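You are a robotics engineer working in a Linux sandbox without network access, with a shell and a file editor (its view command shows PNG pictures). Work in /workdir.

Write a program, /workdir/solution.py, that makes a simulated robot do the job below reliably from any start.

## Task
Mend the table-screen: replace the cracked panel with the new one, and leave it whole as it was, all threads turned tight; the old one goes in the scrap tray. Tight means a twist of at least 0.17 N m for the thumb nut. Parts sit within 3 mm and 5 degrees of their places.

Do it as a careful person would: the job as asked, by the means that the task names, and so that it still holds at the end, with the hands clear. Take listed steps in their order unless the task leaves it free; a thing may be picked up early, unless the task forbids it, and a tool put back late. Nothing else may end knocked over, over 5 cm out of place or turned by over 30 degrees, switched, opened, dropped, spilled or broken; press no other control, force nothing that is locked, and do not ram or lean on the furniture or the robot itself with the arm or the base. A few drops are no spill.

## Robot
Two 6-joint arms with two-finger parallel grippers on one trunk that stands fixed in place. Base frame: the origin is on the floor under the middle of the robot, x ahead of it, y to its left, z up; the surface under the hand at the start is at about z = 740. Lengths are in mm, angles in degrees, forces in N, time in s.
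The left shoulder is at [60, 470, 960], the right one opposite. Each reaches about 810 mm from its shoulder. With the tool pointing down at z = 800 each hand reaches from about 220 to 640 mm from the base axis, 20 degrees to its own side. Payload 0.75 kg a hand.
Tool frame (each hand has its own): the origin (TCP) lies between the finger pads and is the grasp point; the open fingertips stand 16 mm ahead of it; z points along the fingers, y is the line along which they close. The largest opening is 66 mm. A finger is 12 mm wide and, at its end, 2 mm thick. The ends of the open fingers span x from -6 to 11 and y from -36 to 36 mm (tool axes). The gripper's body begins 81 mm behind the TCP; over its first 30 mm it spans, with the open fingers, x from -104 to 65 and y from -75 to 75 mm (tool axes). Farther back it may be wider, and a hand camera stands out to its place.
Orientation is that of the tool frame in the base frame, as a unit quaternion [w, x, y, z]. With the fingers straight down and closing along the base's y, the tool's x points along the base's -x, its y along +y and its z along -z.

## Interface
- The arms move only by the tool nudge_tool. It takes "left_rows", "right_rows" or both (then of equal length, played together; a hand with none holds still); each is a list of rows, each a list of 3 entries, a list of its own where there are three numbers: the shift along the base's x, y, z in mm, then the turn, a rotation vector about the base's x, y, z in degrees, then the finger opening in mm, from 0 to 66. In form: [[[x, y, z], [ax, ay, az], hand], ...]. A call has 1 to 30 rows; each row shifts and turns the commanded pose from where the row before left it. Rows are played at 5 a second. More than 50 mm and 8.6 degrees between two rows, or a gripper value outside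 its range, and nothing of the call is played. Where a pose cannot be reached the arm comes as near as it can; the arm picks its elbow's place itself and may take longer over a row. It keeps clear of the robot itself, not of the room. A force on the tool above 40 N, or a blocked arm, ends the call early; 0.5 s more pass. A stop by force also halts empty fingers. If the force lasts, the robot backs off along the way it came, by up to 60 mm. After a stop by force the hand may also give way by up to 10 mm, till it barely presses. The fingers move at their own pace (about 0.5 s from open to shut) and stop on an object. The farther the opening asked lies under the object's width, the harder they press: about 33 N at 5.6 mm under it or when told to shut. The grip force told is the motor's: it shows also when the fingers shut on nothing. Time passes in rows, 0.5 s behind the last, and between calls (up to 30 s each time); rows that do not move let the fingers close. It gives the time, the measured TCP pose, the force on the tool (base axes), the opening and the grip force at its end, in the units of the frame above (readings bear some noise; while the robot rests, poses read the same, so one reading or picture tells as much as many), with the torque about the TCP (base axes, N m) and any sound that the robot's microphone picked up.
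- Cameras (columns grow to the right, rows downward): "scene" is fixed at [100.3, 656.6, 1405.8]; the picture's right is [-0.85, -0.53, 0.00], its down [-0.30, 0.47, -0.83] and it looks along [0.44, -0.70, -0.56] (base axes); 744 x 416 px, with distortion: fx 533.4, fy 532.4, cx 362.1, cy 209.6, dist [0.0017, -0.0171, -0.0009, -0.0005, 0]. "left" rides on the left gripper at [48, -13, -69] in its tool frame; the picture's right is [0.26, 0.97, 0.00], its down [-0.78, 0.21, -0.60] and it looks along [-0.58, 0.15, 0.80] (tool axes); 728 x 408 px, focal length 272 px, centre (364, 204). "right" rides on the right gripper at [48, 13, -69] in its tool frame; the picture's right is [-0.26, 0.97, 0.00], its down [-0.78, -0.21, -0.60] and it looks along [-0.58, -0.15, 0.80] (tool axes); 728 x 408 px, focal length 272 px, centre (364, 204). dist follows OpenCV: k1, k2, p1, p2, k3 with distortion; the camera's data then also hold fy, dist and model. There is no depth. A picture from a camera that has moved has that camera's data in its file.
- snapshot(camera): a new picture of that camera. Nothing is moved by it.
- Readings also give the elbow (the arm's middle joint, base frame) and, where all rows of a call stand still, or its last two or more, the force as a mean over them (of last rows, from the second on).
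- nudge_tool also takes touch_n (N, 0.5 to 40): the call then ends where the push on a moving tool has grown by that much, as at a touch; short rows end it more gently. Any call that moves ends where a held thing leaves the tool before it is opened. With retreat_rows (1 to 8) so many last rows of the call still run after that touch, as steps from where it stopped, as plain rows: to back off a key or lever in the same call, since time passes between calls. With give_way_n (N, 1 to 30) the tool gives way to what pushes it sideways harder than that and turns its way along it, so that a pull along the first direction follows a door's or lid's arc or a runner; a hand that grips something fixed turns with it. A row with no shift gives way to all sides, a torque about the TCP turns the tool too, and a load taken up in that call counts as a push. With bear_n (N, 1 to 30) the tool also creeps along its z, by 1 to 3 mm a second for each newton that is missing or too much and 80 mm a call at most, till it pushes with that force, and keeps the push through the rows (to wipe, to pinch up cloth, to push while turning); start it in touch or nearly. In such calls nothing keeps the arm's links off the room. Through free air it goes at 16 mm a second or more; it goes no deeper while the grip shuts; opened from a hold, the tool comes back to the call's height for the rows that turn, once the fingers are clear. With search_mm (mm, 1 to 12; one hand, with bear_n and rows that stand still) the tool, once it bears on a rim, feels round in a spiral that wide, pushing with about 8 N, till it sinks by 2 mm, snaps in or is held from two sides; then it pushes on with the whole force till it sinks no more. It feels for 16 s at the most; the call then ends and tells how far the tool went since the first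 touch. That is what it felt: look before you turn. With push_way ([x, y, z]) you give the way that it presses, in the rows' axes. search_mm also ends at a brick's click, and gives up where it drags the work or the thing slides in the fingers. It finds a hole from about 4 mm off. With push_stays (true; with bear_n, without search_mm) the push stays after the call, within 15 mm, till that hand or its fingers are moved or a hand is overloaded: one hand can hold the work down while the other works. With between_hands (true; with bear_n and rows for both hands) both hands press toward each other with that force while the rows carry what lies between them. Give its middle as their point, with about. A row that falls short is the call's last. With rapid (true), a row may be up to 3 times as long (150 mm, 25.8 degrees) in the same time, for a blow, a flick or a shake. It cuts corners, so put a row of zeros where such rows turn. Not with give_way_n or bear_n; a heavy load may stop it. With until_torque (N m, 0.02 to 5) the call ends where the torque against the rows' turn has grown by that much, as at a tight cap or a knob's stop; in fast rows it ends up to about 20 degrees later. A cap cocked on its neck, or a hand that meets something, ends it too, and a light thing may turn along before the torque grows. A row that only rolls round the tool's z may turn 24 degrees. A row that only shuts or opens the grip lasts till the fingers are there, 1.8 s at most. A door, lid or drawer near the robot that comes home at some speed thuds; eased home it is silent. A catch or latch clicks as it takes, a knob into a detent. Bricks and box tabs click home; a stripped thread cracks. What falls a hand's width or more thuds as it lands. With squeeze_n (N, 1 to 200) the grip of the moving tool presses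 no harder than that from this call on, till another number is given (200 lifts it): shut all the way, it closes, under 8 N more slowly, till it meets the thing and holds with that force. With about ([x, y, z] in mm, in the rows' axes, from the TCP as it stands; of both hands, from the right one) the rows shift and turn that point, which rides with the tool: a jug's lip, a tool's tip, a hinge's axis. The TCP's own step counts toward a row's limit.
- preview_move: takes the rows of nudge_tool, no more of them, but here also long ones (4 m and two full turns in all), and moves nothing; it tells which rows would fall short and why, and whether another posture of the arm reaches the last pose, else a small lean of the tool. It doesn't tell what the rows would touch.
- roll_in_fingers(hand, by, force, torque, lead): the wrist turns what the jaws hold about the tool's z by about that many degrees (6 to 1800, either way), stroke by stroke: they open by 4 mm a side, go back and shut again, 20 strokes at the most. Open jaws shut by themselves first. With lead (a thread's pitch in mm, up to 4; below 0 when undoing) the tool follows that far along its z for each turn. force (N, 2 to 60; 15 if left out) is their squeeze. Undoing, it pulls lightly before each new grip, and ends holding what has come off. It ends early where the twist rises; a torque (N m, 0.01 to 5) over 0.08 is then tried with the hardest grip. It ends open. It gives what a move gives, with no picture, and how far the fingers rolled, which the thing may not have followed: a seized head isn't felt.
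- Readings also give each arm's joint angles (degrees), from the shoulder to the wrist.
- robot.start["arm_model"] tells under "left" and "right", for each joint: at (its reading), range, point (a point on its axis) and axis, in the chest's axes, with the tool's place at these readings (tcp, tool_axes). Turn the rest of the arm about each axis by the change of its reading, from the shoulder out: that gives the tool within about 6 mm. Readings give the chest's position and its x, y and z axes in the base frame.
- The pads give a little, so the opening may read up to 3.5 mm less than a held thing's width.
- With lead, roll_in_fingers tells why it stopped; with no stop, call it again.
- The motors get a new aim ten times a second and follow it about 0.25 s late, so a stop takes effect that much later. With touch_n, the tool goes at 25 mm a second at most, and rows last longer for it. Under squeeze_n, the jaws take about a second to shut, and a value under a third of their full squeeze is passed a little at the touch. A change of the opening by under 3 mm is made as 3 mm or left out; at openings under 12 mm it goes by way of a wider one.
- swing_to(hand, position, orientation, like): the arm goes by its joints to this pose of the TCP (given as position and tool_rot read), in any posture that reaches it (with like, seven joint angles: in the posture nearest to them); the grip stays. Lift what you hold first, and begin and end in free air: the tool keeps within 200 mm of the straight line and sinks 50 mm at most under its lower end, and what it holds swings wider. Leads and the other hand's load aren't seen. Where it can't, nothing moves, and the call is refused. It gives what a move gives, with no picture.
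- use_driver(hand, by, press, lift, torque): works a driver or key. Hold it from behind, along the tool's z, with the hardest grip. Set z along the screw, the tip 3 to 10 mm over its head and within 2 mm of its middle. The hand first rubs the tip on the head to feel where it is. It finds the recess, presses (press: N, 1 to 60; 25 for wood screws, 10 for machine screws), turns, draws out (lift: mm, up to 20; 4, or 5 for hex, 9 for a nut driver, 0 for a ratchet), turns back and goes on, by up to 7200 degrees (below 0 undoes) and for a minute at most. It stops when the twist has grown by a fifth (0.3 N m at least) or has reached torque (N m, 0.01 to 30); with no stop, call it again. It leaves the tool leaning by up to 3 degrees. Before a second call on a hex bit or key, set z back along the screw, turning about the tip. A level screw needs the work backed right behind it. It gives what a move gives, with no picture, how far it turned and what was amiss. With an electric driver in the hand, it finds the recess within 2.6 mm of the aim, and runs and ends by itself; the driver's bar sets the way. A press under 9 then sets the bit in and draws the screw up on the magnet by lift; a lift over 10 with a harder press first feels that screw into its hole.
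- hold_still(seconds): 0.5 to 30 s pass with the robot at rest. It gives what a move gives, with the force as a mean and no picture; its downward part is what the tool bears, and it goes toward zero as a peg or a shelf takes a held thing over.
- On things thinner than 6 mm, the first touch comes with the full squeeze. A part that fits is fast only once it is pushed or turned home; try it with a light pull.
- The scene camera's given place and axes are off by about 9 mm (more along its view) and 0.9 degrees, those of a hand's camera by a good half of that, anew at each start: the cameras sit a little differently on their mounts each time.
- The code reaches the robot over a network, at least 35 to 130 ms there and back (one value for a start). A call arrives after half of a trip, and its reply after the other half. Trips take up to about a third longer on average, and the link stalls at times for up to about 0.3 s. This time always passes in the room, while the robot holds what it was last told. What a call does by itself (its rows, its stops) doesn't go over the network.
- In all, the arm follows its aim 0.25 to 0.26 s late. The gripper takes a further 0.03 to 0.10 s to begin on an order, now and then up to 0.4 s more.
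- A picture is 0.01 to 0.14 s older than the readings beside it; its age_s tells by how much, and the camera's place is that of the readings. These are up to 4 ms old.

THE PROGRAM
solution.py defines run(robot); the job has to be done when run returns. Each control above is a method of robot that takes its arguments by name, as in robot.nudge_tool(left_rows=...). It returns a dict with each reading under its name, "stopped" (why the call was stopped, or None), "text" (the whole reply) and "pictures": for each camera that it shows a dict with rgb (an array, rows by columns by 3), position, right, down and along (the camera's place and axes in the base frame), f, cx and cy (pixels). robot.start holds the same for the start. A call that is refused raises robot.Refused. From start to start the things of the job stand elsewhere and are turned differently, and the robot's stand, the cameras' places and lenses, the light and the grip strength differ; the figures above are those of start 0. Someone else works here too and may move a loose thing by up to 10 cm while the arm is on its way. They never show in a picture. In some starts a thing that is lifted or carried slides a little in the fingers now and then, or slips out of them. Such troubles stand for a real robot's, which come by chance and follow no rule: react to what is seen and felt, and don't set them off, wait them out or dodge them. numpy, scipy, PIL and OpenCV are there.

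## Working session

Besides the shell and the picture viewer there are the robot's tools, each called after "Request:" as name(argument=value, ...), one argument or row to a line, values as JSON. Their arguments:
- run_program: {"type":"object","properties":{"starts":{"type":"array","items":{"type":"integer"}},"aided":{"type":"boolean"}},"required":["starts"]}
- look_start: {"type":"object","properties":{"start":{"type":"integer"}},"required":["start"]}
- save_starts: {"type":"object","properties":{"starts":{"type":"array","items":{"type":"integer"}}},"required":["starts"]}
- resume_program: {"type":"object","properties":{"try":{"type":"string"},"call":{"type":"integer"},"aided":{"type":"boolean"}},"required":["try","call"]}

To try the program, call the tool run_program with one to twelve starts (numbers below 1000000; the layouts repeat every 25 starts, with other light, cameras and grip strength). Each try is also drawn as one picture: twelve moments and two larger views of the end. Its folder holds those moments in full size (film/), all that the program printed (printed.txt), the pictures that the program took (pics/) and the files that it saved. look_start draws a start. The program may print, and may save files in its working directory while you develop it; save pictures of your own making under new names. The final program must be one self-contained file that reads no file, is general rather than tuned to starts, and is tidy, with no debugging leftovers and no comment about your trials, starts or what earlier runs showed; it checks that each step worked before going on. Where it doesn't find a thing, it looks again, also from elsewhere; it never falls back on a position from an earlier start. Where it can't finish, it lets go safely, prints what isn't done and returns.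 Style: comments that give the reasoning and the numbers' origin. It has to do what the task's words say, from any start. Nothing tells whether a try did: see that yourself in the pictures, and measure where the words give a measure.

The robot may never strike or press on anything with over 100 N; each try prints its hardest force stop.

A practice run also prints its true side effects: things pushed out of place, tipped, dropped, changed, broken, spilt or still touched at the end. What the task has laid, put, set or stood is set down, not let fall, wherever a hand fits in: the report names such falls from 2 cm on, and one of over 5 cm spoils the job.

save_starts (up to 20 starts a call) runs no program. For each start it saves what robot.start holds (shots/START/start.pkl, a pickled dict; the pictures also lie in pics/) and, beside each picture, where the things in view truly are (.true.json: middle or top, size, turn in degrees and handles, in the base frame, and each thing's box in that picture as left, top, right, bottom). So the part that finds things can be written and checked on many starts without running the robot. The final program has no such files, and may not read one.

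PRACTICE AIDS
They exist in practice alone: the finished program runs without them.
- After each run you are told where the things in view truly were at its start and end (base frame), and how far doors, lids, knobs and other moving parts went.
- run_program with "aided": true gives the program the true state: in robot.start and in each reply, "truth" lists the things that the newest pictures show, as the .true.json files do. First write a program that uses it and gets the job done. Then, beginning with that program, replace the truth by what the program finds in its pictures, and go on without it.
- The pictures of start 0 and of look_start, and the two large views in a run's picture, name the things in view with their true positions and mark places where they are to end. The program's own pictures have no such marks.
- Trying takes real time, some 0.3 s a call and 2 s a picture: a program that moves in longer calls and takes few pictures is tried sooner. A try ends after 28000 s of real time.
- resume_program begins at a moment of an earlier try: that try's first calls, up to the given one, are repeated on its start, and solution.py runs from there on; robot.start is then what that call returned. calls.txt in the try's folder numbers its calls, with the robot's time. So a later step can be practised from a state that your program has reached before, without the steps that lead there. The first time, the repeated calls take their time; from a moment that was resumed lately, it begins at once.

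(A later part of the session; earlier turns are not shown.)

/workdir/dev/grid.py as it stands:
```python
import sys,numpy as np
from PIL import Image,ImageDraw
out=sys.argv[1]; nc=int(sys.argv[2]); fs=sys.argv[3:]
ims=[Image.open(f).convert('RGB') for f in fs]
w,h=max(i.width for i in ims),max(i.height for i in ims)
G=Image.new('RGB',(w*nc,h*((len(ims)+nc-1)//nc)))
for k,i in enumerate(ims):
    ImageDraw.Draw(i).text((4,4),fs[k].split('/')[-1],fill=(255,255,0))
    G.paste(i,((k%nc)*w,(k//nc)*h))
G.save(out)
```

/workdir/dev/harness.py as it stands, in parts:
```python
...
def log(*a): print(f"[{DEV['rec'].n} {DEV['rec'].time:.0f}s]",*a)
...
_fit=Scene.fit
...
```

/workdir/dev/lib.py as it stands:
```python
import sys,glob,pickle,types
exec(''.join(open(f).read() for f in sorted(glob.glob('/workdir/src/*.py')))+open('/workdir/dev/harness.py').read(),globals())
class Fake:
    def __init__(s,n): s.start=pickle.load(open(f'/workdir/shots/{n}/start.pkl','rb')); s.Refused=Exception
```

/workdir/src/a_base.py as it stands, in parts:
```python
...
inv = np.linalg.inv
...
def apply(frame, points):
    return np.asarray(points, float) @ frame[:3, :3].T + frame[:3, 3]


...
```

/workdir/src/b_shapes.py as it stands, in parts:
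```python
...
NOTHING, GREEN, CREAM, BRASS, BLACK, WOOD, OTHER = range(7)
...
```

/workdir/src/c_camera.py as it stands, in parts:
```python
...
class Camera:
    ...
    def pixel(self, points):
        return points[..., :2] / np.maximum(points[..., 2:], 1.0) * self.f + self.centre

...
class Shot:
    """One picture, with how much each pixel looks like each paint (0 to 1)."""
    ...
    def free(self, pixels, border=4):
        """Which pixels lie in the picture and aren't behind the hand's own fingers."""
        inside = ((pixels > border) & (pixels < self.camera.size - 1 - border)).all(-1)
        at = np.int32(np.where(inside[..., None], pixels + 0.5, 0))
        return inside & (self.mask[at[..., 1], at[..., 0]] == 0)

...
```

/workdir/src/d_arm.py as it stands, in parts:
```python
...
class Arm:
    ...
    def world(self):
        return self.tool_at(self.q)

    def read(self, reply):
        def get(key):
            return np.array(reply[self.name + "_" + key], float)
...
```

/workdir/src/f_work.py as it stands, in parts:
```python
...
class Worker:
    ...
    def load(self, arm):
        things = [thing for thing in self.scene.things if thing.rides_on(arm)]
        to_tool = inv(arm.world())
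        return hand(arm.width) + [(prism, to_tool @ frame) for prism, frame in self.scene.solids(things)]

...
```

Request:
run_program(
  starts=[0,1,10],
  aided=true,
)

```text
start 0: the program crashed; ended at 279 s after 121 calls; force stops 0; side effects: none; picture: runs/018_start0/film.png
truly, at the start (base frame, mm): new panel middle [382.0, 222.0, 807.0], turned -23.0 degrees; crest rail middle [440.0, 45.0, 894.0], turned -90.0 degrees; thumb nut middle [440.0, 133.0, 899.0], turned -90.0 degrees; thumb nut middle [440.0, -43.0, 899.0], turned -90.0 degrees; cracked panel middle [440.0, 45.0, 819.0], turned -90.0 degrees; scrap tray top [397.0, -201.0, 744.0], turned -91.0 degrees; scrap tray middle [397.0, -201.0, 755.0], turned -91.0 degrees; table screen stand middle [440.0, 45.0, 822.0], turned -90.0 degrees; slotted holder middle [382.0, 222.0, 755.0], turned -23.0 degrees; table screen leaflet middle [614.0, 115.0, 873.0], turned -90.0 degrees
truly, at the end (base frame, mm): new panel middle [382.0, 222.0, 807.0], turned -23.0 degrees; crest rail middle [434.0, 41.0, 894.0], turned -89.0 degrees; thumb nut middle [421.0, 363.0, 747.0], turned 145.0 degrees; cracked panel middle [434.0, 41.0, 819.0], turned -89.0 degrees; scrap tray top [397.0, -201.0, 744.0], turned -91.0 degrees; slotted holder middle [382.0, 222.0, 755.0], turned -23.0 degrees; red t-shirt middle [383.0, 550.0, 770.0], its own corners (two of the hem, then the upper outer ends) [[306.0, 571.0, 742.0], [372.0, 521.0, 745.0], [371.0, 464.0, 741.0], [328.0, 639.0, 741.0]], the middle of its top edge [482.0, 525.0, 749.0], 18% lying open; table screen leaflet middle [614.0, 115.0, 873.0], turned -90.0 degrees; table screen stand middle [434.0, 41.0, 822.0], turned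 -89.0 degrees; scrap tray middle [397.0, -201.0, 755.0], turned -91.0 degrees
7,38.5,740.2|-0.1 -0.0 0.1)
[82 186s] stroke 1 152.61 (430.7,38.5,740.2|-0.1 -0.0 0.1)
[87 197s]   fit l 0.85 screen:0.97/42 rail:0.90/40 left thumb nut:0.59/37 right thumb nut:0.00/0 cracked panel:0.92/37 s1.3 screen(431.0,38.6,740.3|-0.1 -0.0 0.1)
[87 197s] stroke 2 153.65 (431.0,38.6,740.3|-0.1 -0.0 0.1)
[92 208s]   fit l 0.85 screen:0.91/42 rail:0.88/40 left thumb nut:0.62/37 right thumb nut:0.00/0 cracked panel:0.97/37 s1.1 screen(430.7,38.4,740.3|-0.1 -0.0 0.3)
[93 210s] stroke 3 154.47 (430.7,38.4,740.3|-0.1 -0.0 0.3)
[98 220s]   fit l 0.83 screen:0.85/42 rail:0.90/41 left thumb nut:0.63/38 right thumb nut:0.00/0 cracked panel:0.95/37 s1.1 screen(430.3,38.5,740.3|-0.1 -0.1 0.6)
[98 220s] stroke 4 155.51 (430.3,38.5,740.3|-0.1 -0.1 0.6)
[103 231s]   fit l 0.85 screen:0.86/42 rail:0.91/43 left thumb nut:0.66/35 right thumb nut:0.00/0 cracked panel:0.95/37 s1.2 screen(430.2,38.7,740.3|-0.1 -0.1 0.6)
[104 234s] stroke 5 156.66 (430.2,38.7,740.3|-0.1 -0.1 0.6)
[109 243s]   fit l 0.89 screen:0.96/42 rail:0.94/43 left thumb nut:0.65/37 right thumb nut:0.00/0 cracked panel:0.97/37 s1.1 screen(430.2,38.6,740.2|-0.2 -0.1 0.7)
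[109 243s] stroke 6 157.49 (430.2,38.6,740.2|-0.2 -0.1 0.7)
[114 253s]   fit l 0.95 left thumb nut:1.00/17 screen:0.99/14 rail:0.90/31 right thumb nut:0.00/0 cracked panel:0.93/15 s0.9 left thumb nut(-0.0,0.2,17.9|0.0 -179.9 0.2)
[114 253s] CHECKPOINT offl
[121 279s]   fit l 0.29 left thumb nut:0.29/32 s0.3 left thumb nut(420.0,360.5,740.0|0.0 0.0 179.9)
Traceback (most recent call last):
  File "solution.py", line 1539, in run
    try: exp(robot)
         ~~~^^^^^^^
  File "solution.py", line 1552, in exp
    arm=job.unscrew(nut); checkpoint(job,'off'+nut.name[0]); job.park(arm); report(job,nut.name); checkpoint(job,'parked'+nut.name[0])
                                                             ~~~~~~~~^^^^^
  File "solution.py", line 1475, in park
    self.set_down(arm, RAIL_OPEN, 50)
    ~~~~~~~~~~~~~^^^^^^^^^^^^^^^^^^^^
  File "solution.py", line 1405, in set_down
    self.see(arm, thing)
    ~~~~~~~~^^^^^^^^^^^^
  File "solution.py", line 1200, in see
    raise Trouble(f"the {' or the '.join(root.name for root in roots)} isn't seen where it should be")
solmod.Trouble: the left thumb nut isn't seen where it should be

start 1: the program crashed; ended at 70 s after 29 calls; force stops 0; side effects: none; picture: runs/018_start1/film.png
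truly, at the start (base frame, mm): new panel middle [454.0, 308.0, 807.0], turned 10.0 degrees; crest rail middle [490.0, 95.0, 894.0], turned -90.0 degrees; thumb nut middle [490.0, 183.0, 899.0], turned -90.0 degrees; thumb nut middle [490.0, 7.0, 899.0], turned -90.0 degrees; cracked panel middle [490.0, 95.0, 819.0], turned -90.0 degrees; scrap tray top [421.0, -149.0, 744.0], turned -90.0 degrees; table screen stand middle [490.0, 95.0, 822.0], turned -90.0 degrees; slotted holder middle [454.0, 308.0, 755.0], turned 10.0 degrees; scrap tray middle [421.0, -149.0, 755.0], turned -90.0 degrees; table screen leaflet middle [693.0, 169.0, 873.0], turned -98.0 degrees
truly, at the end (base frame, mm): new panel middle [454.0, 308.0, 807.0], turned 10.0 degrees; crest rail middle [490.0, 95.0, 894.0], turned -90.0 degrees; thumb nut middle [490.0, 183.0, 899.0], turned -90.0 degrees; thumb nut middle [490.0, 7.0, 899.0], turned -90.0 degrees; cracked panel middle [490.0, 95.0, 819.0], turned -90.0 degrees; scrap tray top [421.0, -149.0, 744.0], turned -90.0 degrees; scrap tray middle [421.0, -149.0, 755.0], turned -90.0 degrees; slotted holder middle [454.0, 308.0, 755.0], turned 10.0 degrees
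acked panel:0.97/23 s1.5 screen(490.5,92.5,740.0|-0.0 0.0 0.3)
[21 47s]   fit l 0.86 screen:0.98/58 rail:0.72/50 left thumb nut:0.97/26 right thumb nut:0.48/12 cracked panel:0.97/23 s1.2 screen(488.1,94.9,740.0|-0.0 0.0 0.5)
[23 55s]   fit l 0.89 screen:0.96/43 rail:0.80/54 left thumb nut:0.88/16 right thumb nut:0.83/11 cracked panel:1.00/21 s1.1 screen(487.4,96.1,740.0|-0.0 0.0 0.4)
[25 64s]   fit l 0.26 scrap tray:0.26/26 s2.5 scrap tray(206.0,514.0,740.0|0.0 0.0 99.0)
[28 68s]   fit l 0.09 scrap tray:0.09/34 s1.0 scrap tray(206.0,654.0,740.0|0.0 0.0 36.0)
Traceback (most recent call last):
  File "solution.py", line 1539, in run
    try: exp(robot)
         ~~~^^^^^^^
  File "solution.py", line 1545, in exp
    job.calibrate(); job.survey(); report(job,'screen','new panel','scrap tray'); log(job.arms[0].offsets,job.arms[1].offsets)
                     ~~~~~~~~~~^^
  File "solution.py", line 1347, in survey
    self.search(thing, max(hints.get(thing, [(0, None)]), key=lambda hint: hint[0])[1])
    ~~~~~~~~~~~^^^^^^^^^^^^^^^^^^^^^^^^^^^^^^^^^^^^^^^^^^^^^^^^^^^^^^^^^^^^^^^^^^^^^^^^
  File "solution.py", line 1178, in search
    arm = next((arm for arm in arms if self.make_way(arm) and self.face(arm, target, heading)), None)
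  File "solution.py", line 1178, in <genexpr>
    arm = next((arm for arm in arms if self.make_way(arm) and self.face(arm, target, heading)), None)
                                                              ~~~~~~~~~^^^^^^^^^^^^^^^^^^^^^^
  File "solution.py", line 1150, in face
    arm.follow(path)
    ~~~~~~~~~~^^^^^^
  File "solution.py", line 1519, in follow_logged
    _follow(self,path,*a,**k)
    ~~~~~~~^^^^^^^^^^^^^^^^^^
  File "solution.py", line 659, in follow
    stopped = self.send(fine, opening)
  File "solution.py", line 619, in send
    reply = self.robot.nudge_tool(**{self.name + "_rows": rows}, **options)
  File "solution.py", line 1486, in call
    s.n+=1; r=getattr(s.r,name)(**k); s.time=r.get('time',s.time); s.last=r
              ~~~~~~~~~~~~~~~~~^^^^^
Refused: row 1 steps farther than a row can; nothing moved

start 10: the program crashed; ended at 336 s after 157 calls; force stops 0; side effects: screen nut1 is still touched; picture: runs/018_start10/film.png
truly, at the start (base frame, mm): new panel middle [409.0, 220.0, 807.0], turned -13.0 degrees; crest rail middle [440.0, -5.0, 894.0], turned -90.0 degrees; thumb nut middle [440.0, 83.0, 899.0], turned -90.0 degrees; thumb nut middle [440.0, -93.0, 899.0], turned -90.0 degrees; cracked panel middle [440.0, -5.0, 819.0], turned -90.0 degrees; scrap tray top [386.0, -234.0, 744.0], turned -96.0 degrees; scrap tray middle [386.0, -234.0, 755.0], turned -96.0 degrees; slotted holder middle [409.0, 220.0, 755.0], turned -13.0 degrees; table screen stand middle [440.0, -5.0, 822.0], turned -90.0 degrees; table screen leaflet middle [610.0, 94.0, 873.0], turned -87.0 degrees; red t-shirt middle [383.0, 500.0, 770.0], its own corners (two of the hem, then the upper outer ends) [[306.0, 521.0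, 742.0], [372.0, 471.0, 745.0], [371.0, 414.0, 741.0], [328.0, 589.0, 741.0]], the middle of its top edge [482.0, 475.0, 749.0], 18% lying open
truly, at the end (base frame, mm): new panel middle [409.0, 220.0, 807.0], turned -13.0 degrees; crest rail middle [438.0, -8.0, 904.0], turned -90.0 degrees; thumb nut middle [422.0, 364.0, 747.0], turned 24.0 degrees; thumb nut middle [438.0, -96.0, 921.0], turned 79.0 degrees; cracked panel middle [434.0, -14.0, 829.0], turned -90.0 degrees; scrap tray top [386.0, -234.0, 744.0], turned -96.0 degrees; table screen stand middle [434.0, -14.0, 832.0], turned -90.0 degrees; scrap tray middle [386.0, -234.0, 755.0], turned -96.0 degrees; table screen leaflet middle [610.0, 94.0, 873.0], turned -87.0 degrees; slotted holder middle [409.0, 220.0, 755.0], turned -13.0 degrees; red t-shirt middle [383.0, 500.0, 770.0], its own corners (two of the hem, then the upper outer ends) [[306.0, 521.0, 742.0], [372.0, 471.0, 745.0], [371.0, 414.0, 741.0], [328.0, 589.0, 741.0]], the middle of its top edge [482.0, 475.0, 749.0], 18% lying open
6 240s] CHECKPOINT parkedl
[109 248s]   fit r 0.92 screen:0.98/60 rail:0.86/62 right thumb nut:0.86/11 cracked panel:0.97/26 s0.9 screen(438.9,-3.9,740.5|-0.1 0.0 0.7)
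[112 253s]   fit r 0.95 screen:0.98/34 rail:0.94/51 right thumb nut:0.88/32 cracked panel:1.00/37 s1.1 screen(439.4,-3.6,740.6|-0.1 0.0 0.7)
[116 259s]   fit r 0.87 screen:0.94/20 rail:0.77/26 right thumb nut:0.87/38 cracked panel:1.00/12 s1.2 screen(439.2,-3.2,740.6|-0.1 0.0 0.9)
[118 263s] stroke 0 152.66 (439.2,-3.2,740.6|-0.1 0.0 0.9)
[123 272s]   fit r 0.92 screen:1.00/20 rail:0.78/25 right thumb nut:0.95/37 cracked panel:1.00/12 s1.0 screen(439.7,-3.3,740.7|-0.1 0.0 0.7)
[126 277s] stroke 1 153.57 (439.7,-3.3,740.7|-0.1 0.0 0.7)
[131 287s]   fit r 0.93 screen:0.94/19 rail:0.79/29 right thumb nut:1.00/36 cracked panel:1.00/13 s1.3 screen(439.6,-4.2,740.7|-0.1 0.0 0.9)
[131 287s] stroke 2 154.73 (439.6,-4.2,740.7|-0.1 0.0 0.9)
[136 298s]   fit r 0.92 screen:0.98/19 rail:0.79/27 right thumb nut:0.95/37 cracked panel:1.00/13 s0.9 screen(440.1,-4.1,740.7|-0.1 0.0 1.4)
[139 303s] stroke 3 155.56 (440.1,-4.1,740.7|-0.1 0.0 1.4)
[144 312s]   fit r 0.95 screen:0.99/19 rail:0.82/28 right thumb nut:1.00/37 cracked panel:1.00/13 s1.1 screen(440.6,-4.8,740.7|-0.1 0.0 1.4)
[144 312s] stroke 4 156.53 (440.6,-4.8,740.7|-0.1 0.0 1.4)
[149 323s]   fit r 0.90 screen:0.94/20 rail:0.87/33 right thumb nut:0.86/37 cracked panel:1.00/15 s2.0 screen(438.8,-6.7,740.5|-0.1 0.0 0.5)
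[152 328s] stroke 5 157.68 (438.8,-6.7,740.5|-0.1 0.0 0.5)
[157 336s]   fit r 0.55 right thumb nut:0.68/22 screen:0.00/17 rail:0.35/46 cracked panel:0.97/36 s9.5 right thumb nut(0.0,0.0,19.0|0.0 180.0 0.0)
Traceback (most recent call last):
  File "solution.py", line 1539, in run
    try: exp(robot)
         ~~~^^^^^^^
  File "solution.py", line 1552, in exp
    arm=job.unscrew(nut); checkpoint(job,'off'+nut.name[0]); job.park(arm); report(job,nut.name); checkpoint(job,'parked'+nut.name[0])
  File "solution.py", line 1448, in unscrew
    self.see(arm, nut, self.stand)
    ~~~~~~~~^^^^^^^^^^^^^^^^^^^^^^
  File "solution.py", line 1200, in see
    raise Trouble(f"the {' or the '.join(root.name for root in roots)} isn't seen where it should be")
solmod.Trouble: the right thumb nut or the screen isn't seen where it should be
```

```bash
cd /workdir; cat runs/018_start0/printed.txt | cut -c1-200 | head -32; ls runs/018_start0/L0121*; python3 dev/grid.py dev/g.png 2 runs/018_start0/L0121*.jpg runs/018_start0/L0087*.jpg runs/018_start10/L0136*.jpg runs/018_start0/bare.png; python3 - <<'E'
import pickle,numpy as np
C,_=pickle.load(open('/workdir/runs/018_start1/calls.pkl','rb'))
print(C[-1][:2],len(C[-1][2].get('left_rows',[])),C[-1][3]['left_position'],C[-1][3]['left_joint angles'],C[-1][4])
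E
```

```text
[16 27s]   fit r 0.90 screen:0.94/53 rail:0.82/50 left thumb nut:0.97/5 right thumb nut:0.88/15 cracked panel:0.97/22 s1.4 screen(435.7,28.1,740.0|0.0 0.0 -4.3)
[18 35s]   fit r 0.93 screen:0.99/58 rail:0.83/46 left thumb nut:0.88/12 right thumb nut:1.00/24 cracked panel:0.97/22 s1.7 screen(438.8,40.9,740.0|-0.0 0.0 -0.4)
[20 42s]   fit r 0.94 screen:0.97/37 rail:0.93/52 left thumb nut:0.86/13 right thumb nut:0.88/19 cracked panel:1.00/21 s0.7 screen(439.0,41.1,740.0|-0.0 -0.0 -0.5)
[23 54s]   fit l 0.87 screen:1.00/56 rail:0.79/50 left thumb nut:0.94/27 right thumb nut:0.31/12 cracked panel:0.97/24 s2.0 screen(437.0,43.0,740.0|-0.0 -0.0 -0.3)
[25 62s]   fit l 0.86 screen:0.93/43 rail:0.73/52 left thumb nut:0.85/16 right thumb nut:0.93/8 cracked panel:1.00/22 s0.7 screen(436.6,43.2,740.0|-0.0 -0.0 -0.3)
[27 70s]   fit l 0.36 scrap tray:0.36/24 s2.0 scrap tray(206.0,90.0,740.0|0.0 0.0 90.0)
[31 78s]   fit l 0.01 scrap tray:0.01/33 s0.1 scrap tray(214.0,246.0,740.0|0.0 0.0 36.0)
[33 82s]   fit l 0.02 scrap tray:0.02/27 s0.3 scrap tray(204.0,266.0,740.0|0.0 0.0 45.0)
[35 88s]   fit l 0.02 scrap tray:0.02/25 s1.2 scrap tray(214.0,232.0,740.0|0.0 0.0 126.0)
[37 94s]   fit l 0.01 scrap tray:0.01/26 s1.0 scrap tray(204.0,212.0,740.0|0.0 0.0 135.0)
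[40 102s]   fit r 0.96 scrap tray:0.96/27 s2.4 scrap tray(397.0,-209.0,739.9|-0.0 -0.0 179.0)
[47 120s]   fit l 0.71 scrap tray:0.71/27 s1.7 scrap tray(392.6,-206.1,739.9|0.0 -0.0 -0.9)
[49 126s]   fit l 0.94 new panel:0.94/57 holder:0.00/0 s0.6 new panel(380.8,221.2,748.0|-0.0 -0.0 67.1)
[49 126s] EST screen(435.7,43.4,740.2|-0.1 -0.0 -0.0) new panel(380.8,221.2,748.0|-0.0 -0.0 67.1) scrap tray(392.8,-205.9,739.9|0.0 -0.0 -0.9)
[49 126s] [ 2.13  0.26 -0.26 -3.92 -0.13 -0.2 ] [ 0.65 -0.16  0.38 -1.71  0.45 -5.27]
[49 126s] CHECKPOINT survey
[49 126s] work at (430.7,38.4,740.2|-0.1 -0.0 -0.0)
[52 134s]   fit l 0.95 screen:0.57/3 rail:0.95/17 left thumb nut:0.95/26 right thumb nut:0.00/0 cracked panel:0.00/0 s0.9 screen(434.9,42.6,740.1|-0.0 -0.0 0.1)
[62 150s]   fit l 0.98 screen:0.53/3 rail:1.00/19 left thumb nut:0.98/27 right thumb nut:0.00/0 cracked panel:0.00/0 s0.3 screen(429.9,38.8,740.0|0.0 0.0 0.0)
[62 150s] CHECKPOINT moved
[64 156s]   fit l 0.95 screen:1.00/61 rail:0.86/43 left thumb nut:0.95/17 right thumb nut:0.00/0 cracked panel:0.97/25 s1.4 screen(429.3,39.4,740.1|-0.0 -0.0 -0.2)
[67 161s]   fit l 0.96 screen:0.99/33 rail:0.93/53 left thumb nut:0.91/32 right thumb nut:0.00/0 cracked panel:1.00/37 s1.2 screen(430.8,38.7,740.1|-0.0 0.0 -0.4)
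[74 172s]   fit l 0.87 screen:0.95/42 rail:0.93/40 left thumb nut:0.61/36 right thumb nut:0.00/0 cracked panel:0.97/37 s1.5 screen(431.1,38.4,740.2|-0.1 -0.0 -0.1)
[77 177s] stroke 0 151.78 (431.1,38.4,740.2|-0.1 -0.0 -0.1)
[82 186s]   fit l 0.83 screen:0.83/42 rail:0.90/40 left thumb nut:0.62/37 right thumb nut:0.00/0 cracked panel:0.95/37 s1.1 screen(430.7,38.5,740.2|-0.1 -0.0 0.1)
[82 186s] stroke 1 152.61 (430.7,38.5,740.2|-0.1 -0.0 0.1)
[87 197s]   fit l 0.85 screen:0.97/42 rail:0.90/40 left thumb nut:0.59/37 right thumb nut:0.00/0 cracked panel:0.92/37 s1.3 screen(431.0,38.6,740.3|-0.1 -0.0 0.1)
[87 197s] stroke 2 153.65 (431.0,38.6,740.3|-0.1 -0.0 0.1)
[92 208s]   fit l 0.85 screen:0.91/42 rail:0.88/40 left thumb nut:0.62/37 right thumb nut:0.00/0 cracked panel:0.97/37 s1.1 screen(430.7,38.4,740.3|-0.1 -0.0 0.3)
[93 210s] stroke 3 154.47 (430.7,38.4,740.3|-0.1 -0.0 0.3)
[98 220s]   fit l 0.83 screen:0.85/42 rail:0.90/41 left thumb nut:0.63/38 right thumb nut:0.00/0 cracked panel:0.95/37 s1.1 screen(430.3,38.5,740.3|-0.1 -0.1 0.6)
[98 220s] stroke 4 155.51 (430.3,38.5,740.3|-0.1 -0.1 0.6)
runs/018_start0/L0121_26l.jpg
runs/018_start0/L0121_26l.pklTraceback (most recent call last):
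  File "<stdin>", line 3, in <module>
KeyError: 'left_position'
```

View /workdir/dev/g.png

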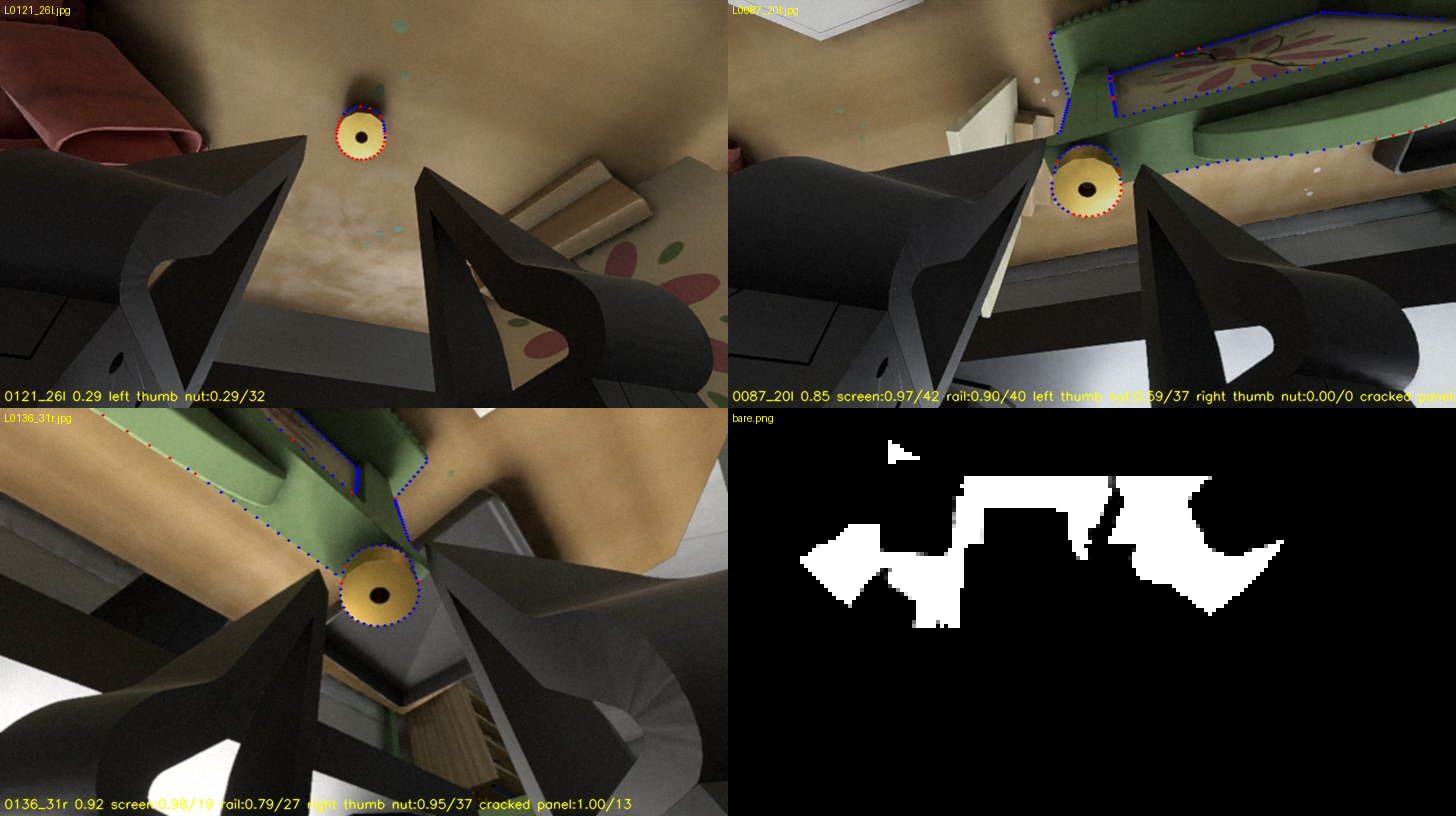

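```bash
cd /workdir; cat >> dev/lib.py <<'E'
def loadfit(path):
    class U(pickle.Unpickler):
        def find_class(s,m,n): return globals()[n] if n in globals() and not m.startswith(('numpy','scipy','builtins')) else super().find_class(m,n)
    sc,ai,ti,png=U(open(path,'rb')).load(); arm=sc.arms[ai]; DEV['rec']=sc.robot
    return sc,arm,Shot(arm.camera,cv2.imdecode(png,1),arm.width),[sc.things[k] for k in ti]
E
cat > /tmp/t.py <<'E'
exec(open('/workdir/dev/lib.py').read())
for f in sorted(glob.glob('runs/018_start*/L*.pkl')):
    sc,arm,shot,th=loadfit(f)
    nuts=[t for t in th if 'nut' in t.name]
    if not nuts: continue
    n=int(f.split('/L')[1][:4])
    if n%3 and n!=121: continue
    soft=cv2.GaussianBlur(shot.rgb,(0,0),.8)+6
    grey=soft[(cv2.erode(shot.mask,np.ones((25,25),np.uint8))>0)&(soft.mean(2)<95)]; c=np.median(grey,0)
    ab=lambda p:np.array([np.log(p[...,1]/p[...,0]),np.log(p[...,1]/p[...,2])])
    _fit(sc,arm,shot,th)
    eye=inv(arm.world()@arm.camera.mount); out=[]
    for t in nuts:
        ang=np.arange(16)*np.pi/8; px=arm.camera.pixel(apply(eye@t.world(),np.c_[9*np.cos(ang),9*np.sin(ang),np.full(16,15)])); px=px[shot.free(px)]
        if len(px)>8: p=np.median([soft[int(y),int(x)] for x,y in px],0); out+=['nut',p.astype(int),ab(p)]; break
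    w=soft[(shot.paint[WOOD]>.5)&(shot.mask==0)]; p=np.median(w,0)
    print(f[9:22],arm.name[0],'fing',c.astype(int),ab(c),'wood',p.astype(int),ab(p),*out)
E
OMP_NUM_THREADS=1 python3 /tmp/t.py
```

```text
start0/L0018_ r fing [43 42 41] [-0.04  0.02] wood [123  99  70] [-0.22  0.35] nut [109  86  46] [-0.24  0.61]
start0/L0087_ l fing [32 31 30] [-0.01  0.05] wood [137 115  82] [-0.17  0.34] nut [195 168  90] [-0.15  0.63]
start0/L0114_ l fing [34 34 33] [-0.    0.03] wood [153 129  94] [-0.17  0.32] nut [90 75 38] [-0.18  0.66]
start0/L0121_ l fing [30 28 26] [-0.06  0.09] wood [130 108  77] [-0.19  0.33] nut [218 200 116] [-0.09  0.54]
start1/L0018_ r fing [55 49 43] [-0.11  0.14] wood [182 139  89] [-0.27  0.44] nut [133  99  46] [-0.3   0.76]
start1/L0021_ l fing [40 37 34] [-0.07  0.1 ] wood [141 112  74] [-0.23  0.41] nut [89 71 32] [-0.24  0.8 ]
start10/L0018 l fing [53 52 51] [-0.01  0.03] wood [151 123  83] [-0.21  0.39] nut [97 76 34] [-0.24  0.8 ]
start10/L0021 r fing [50 48 45] [-0.04  0.07] wood [136 108  72] [-0.23  0.4 ] nut [103  83  43] [-0.22  0.64]
start10/L0048 l fing [43 42 40] [-0.01  0.05] wood [137 111  75] [-0.21  0.39] nut [100  84  42] [-0.17  0.69]
start10/L0051 l fing [47 45 42] [-0.03  0.08] wood [162 133  91] [-0.19  0.37] nut [78 62 28] [-0.23  0.79]
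start10/L0075 l fing [42 40 36] [-0.04  0.1 ] wood [200 167 117] [-0.18  0.35] nut [242 200 101] [-0.19  0.69]
start10/L0123 r fing [40 39 34] [-0.04  0.13] wood [171 138  92] [-0.22  0.4 ] nut [168 135  66] [-0.22  0.72]
start10/L0144 r fing [39 38 33] [-0.04  0.12] wood [169 136  91] [-0.22  0.4 ] nut [163 131  64] [-0.22  0.71]
```

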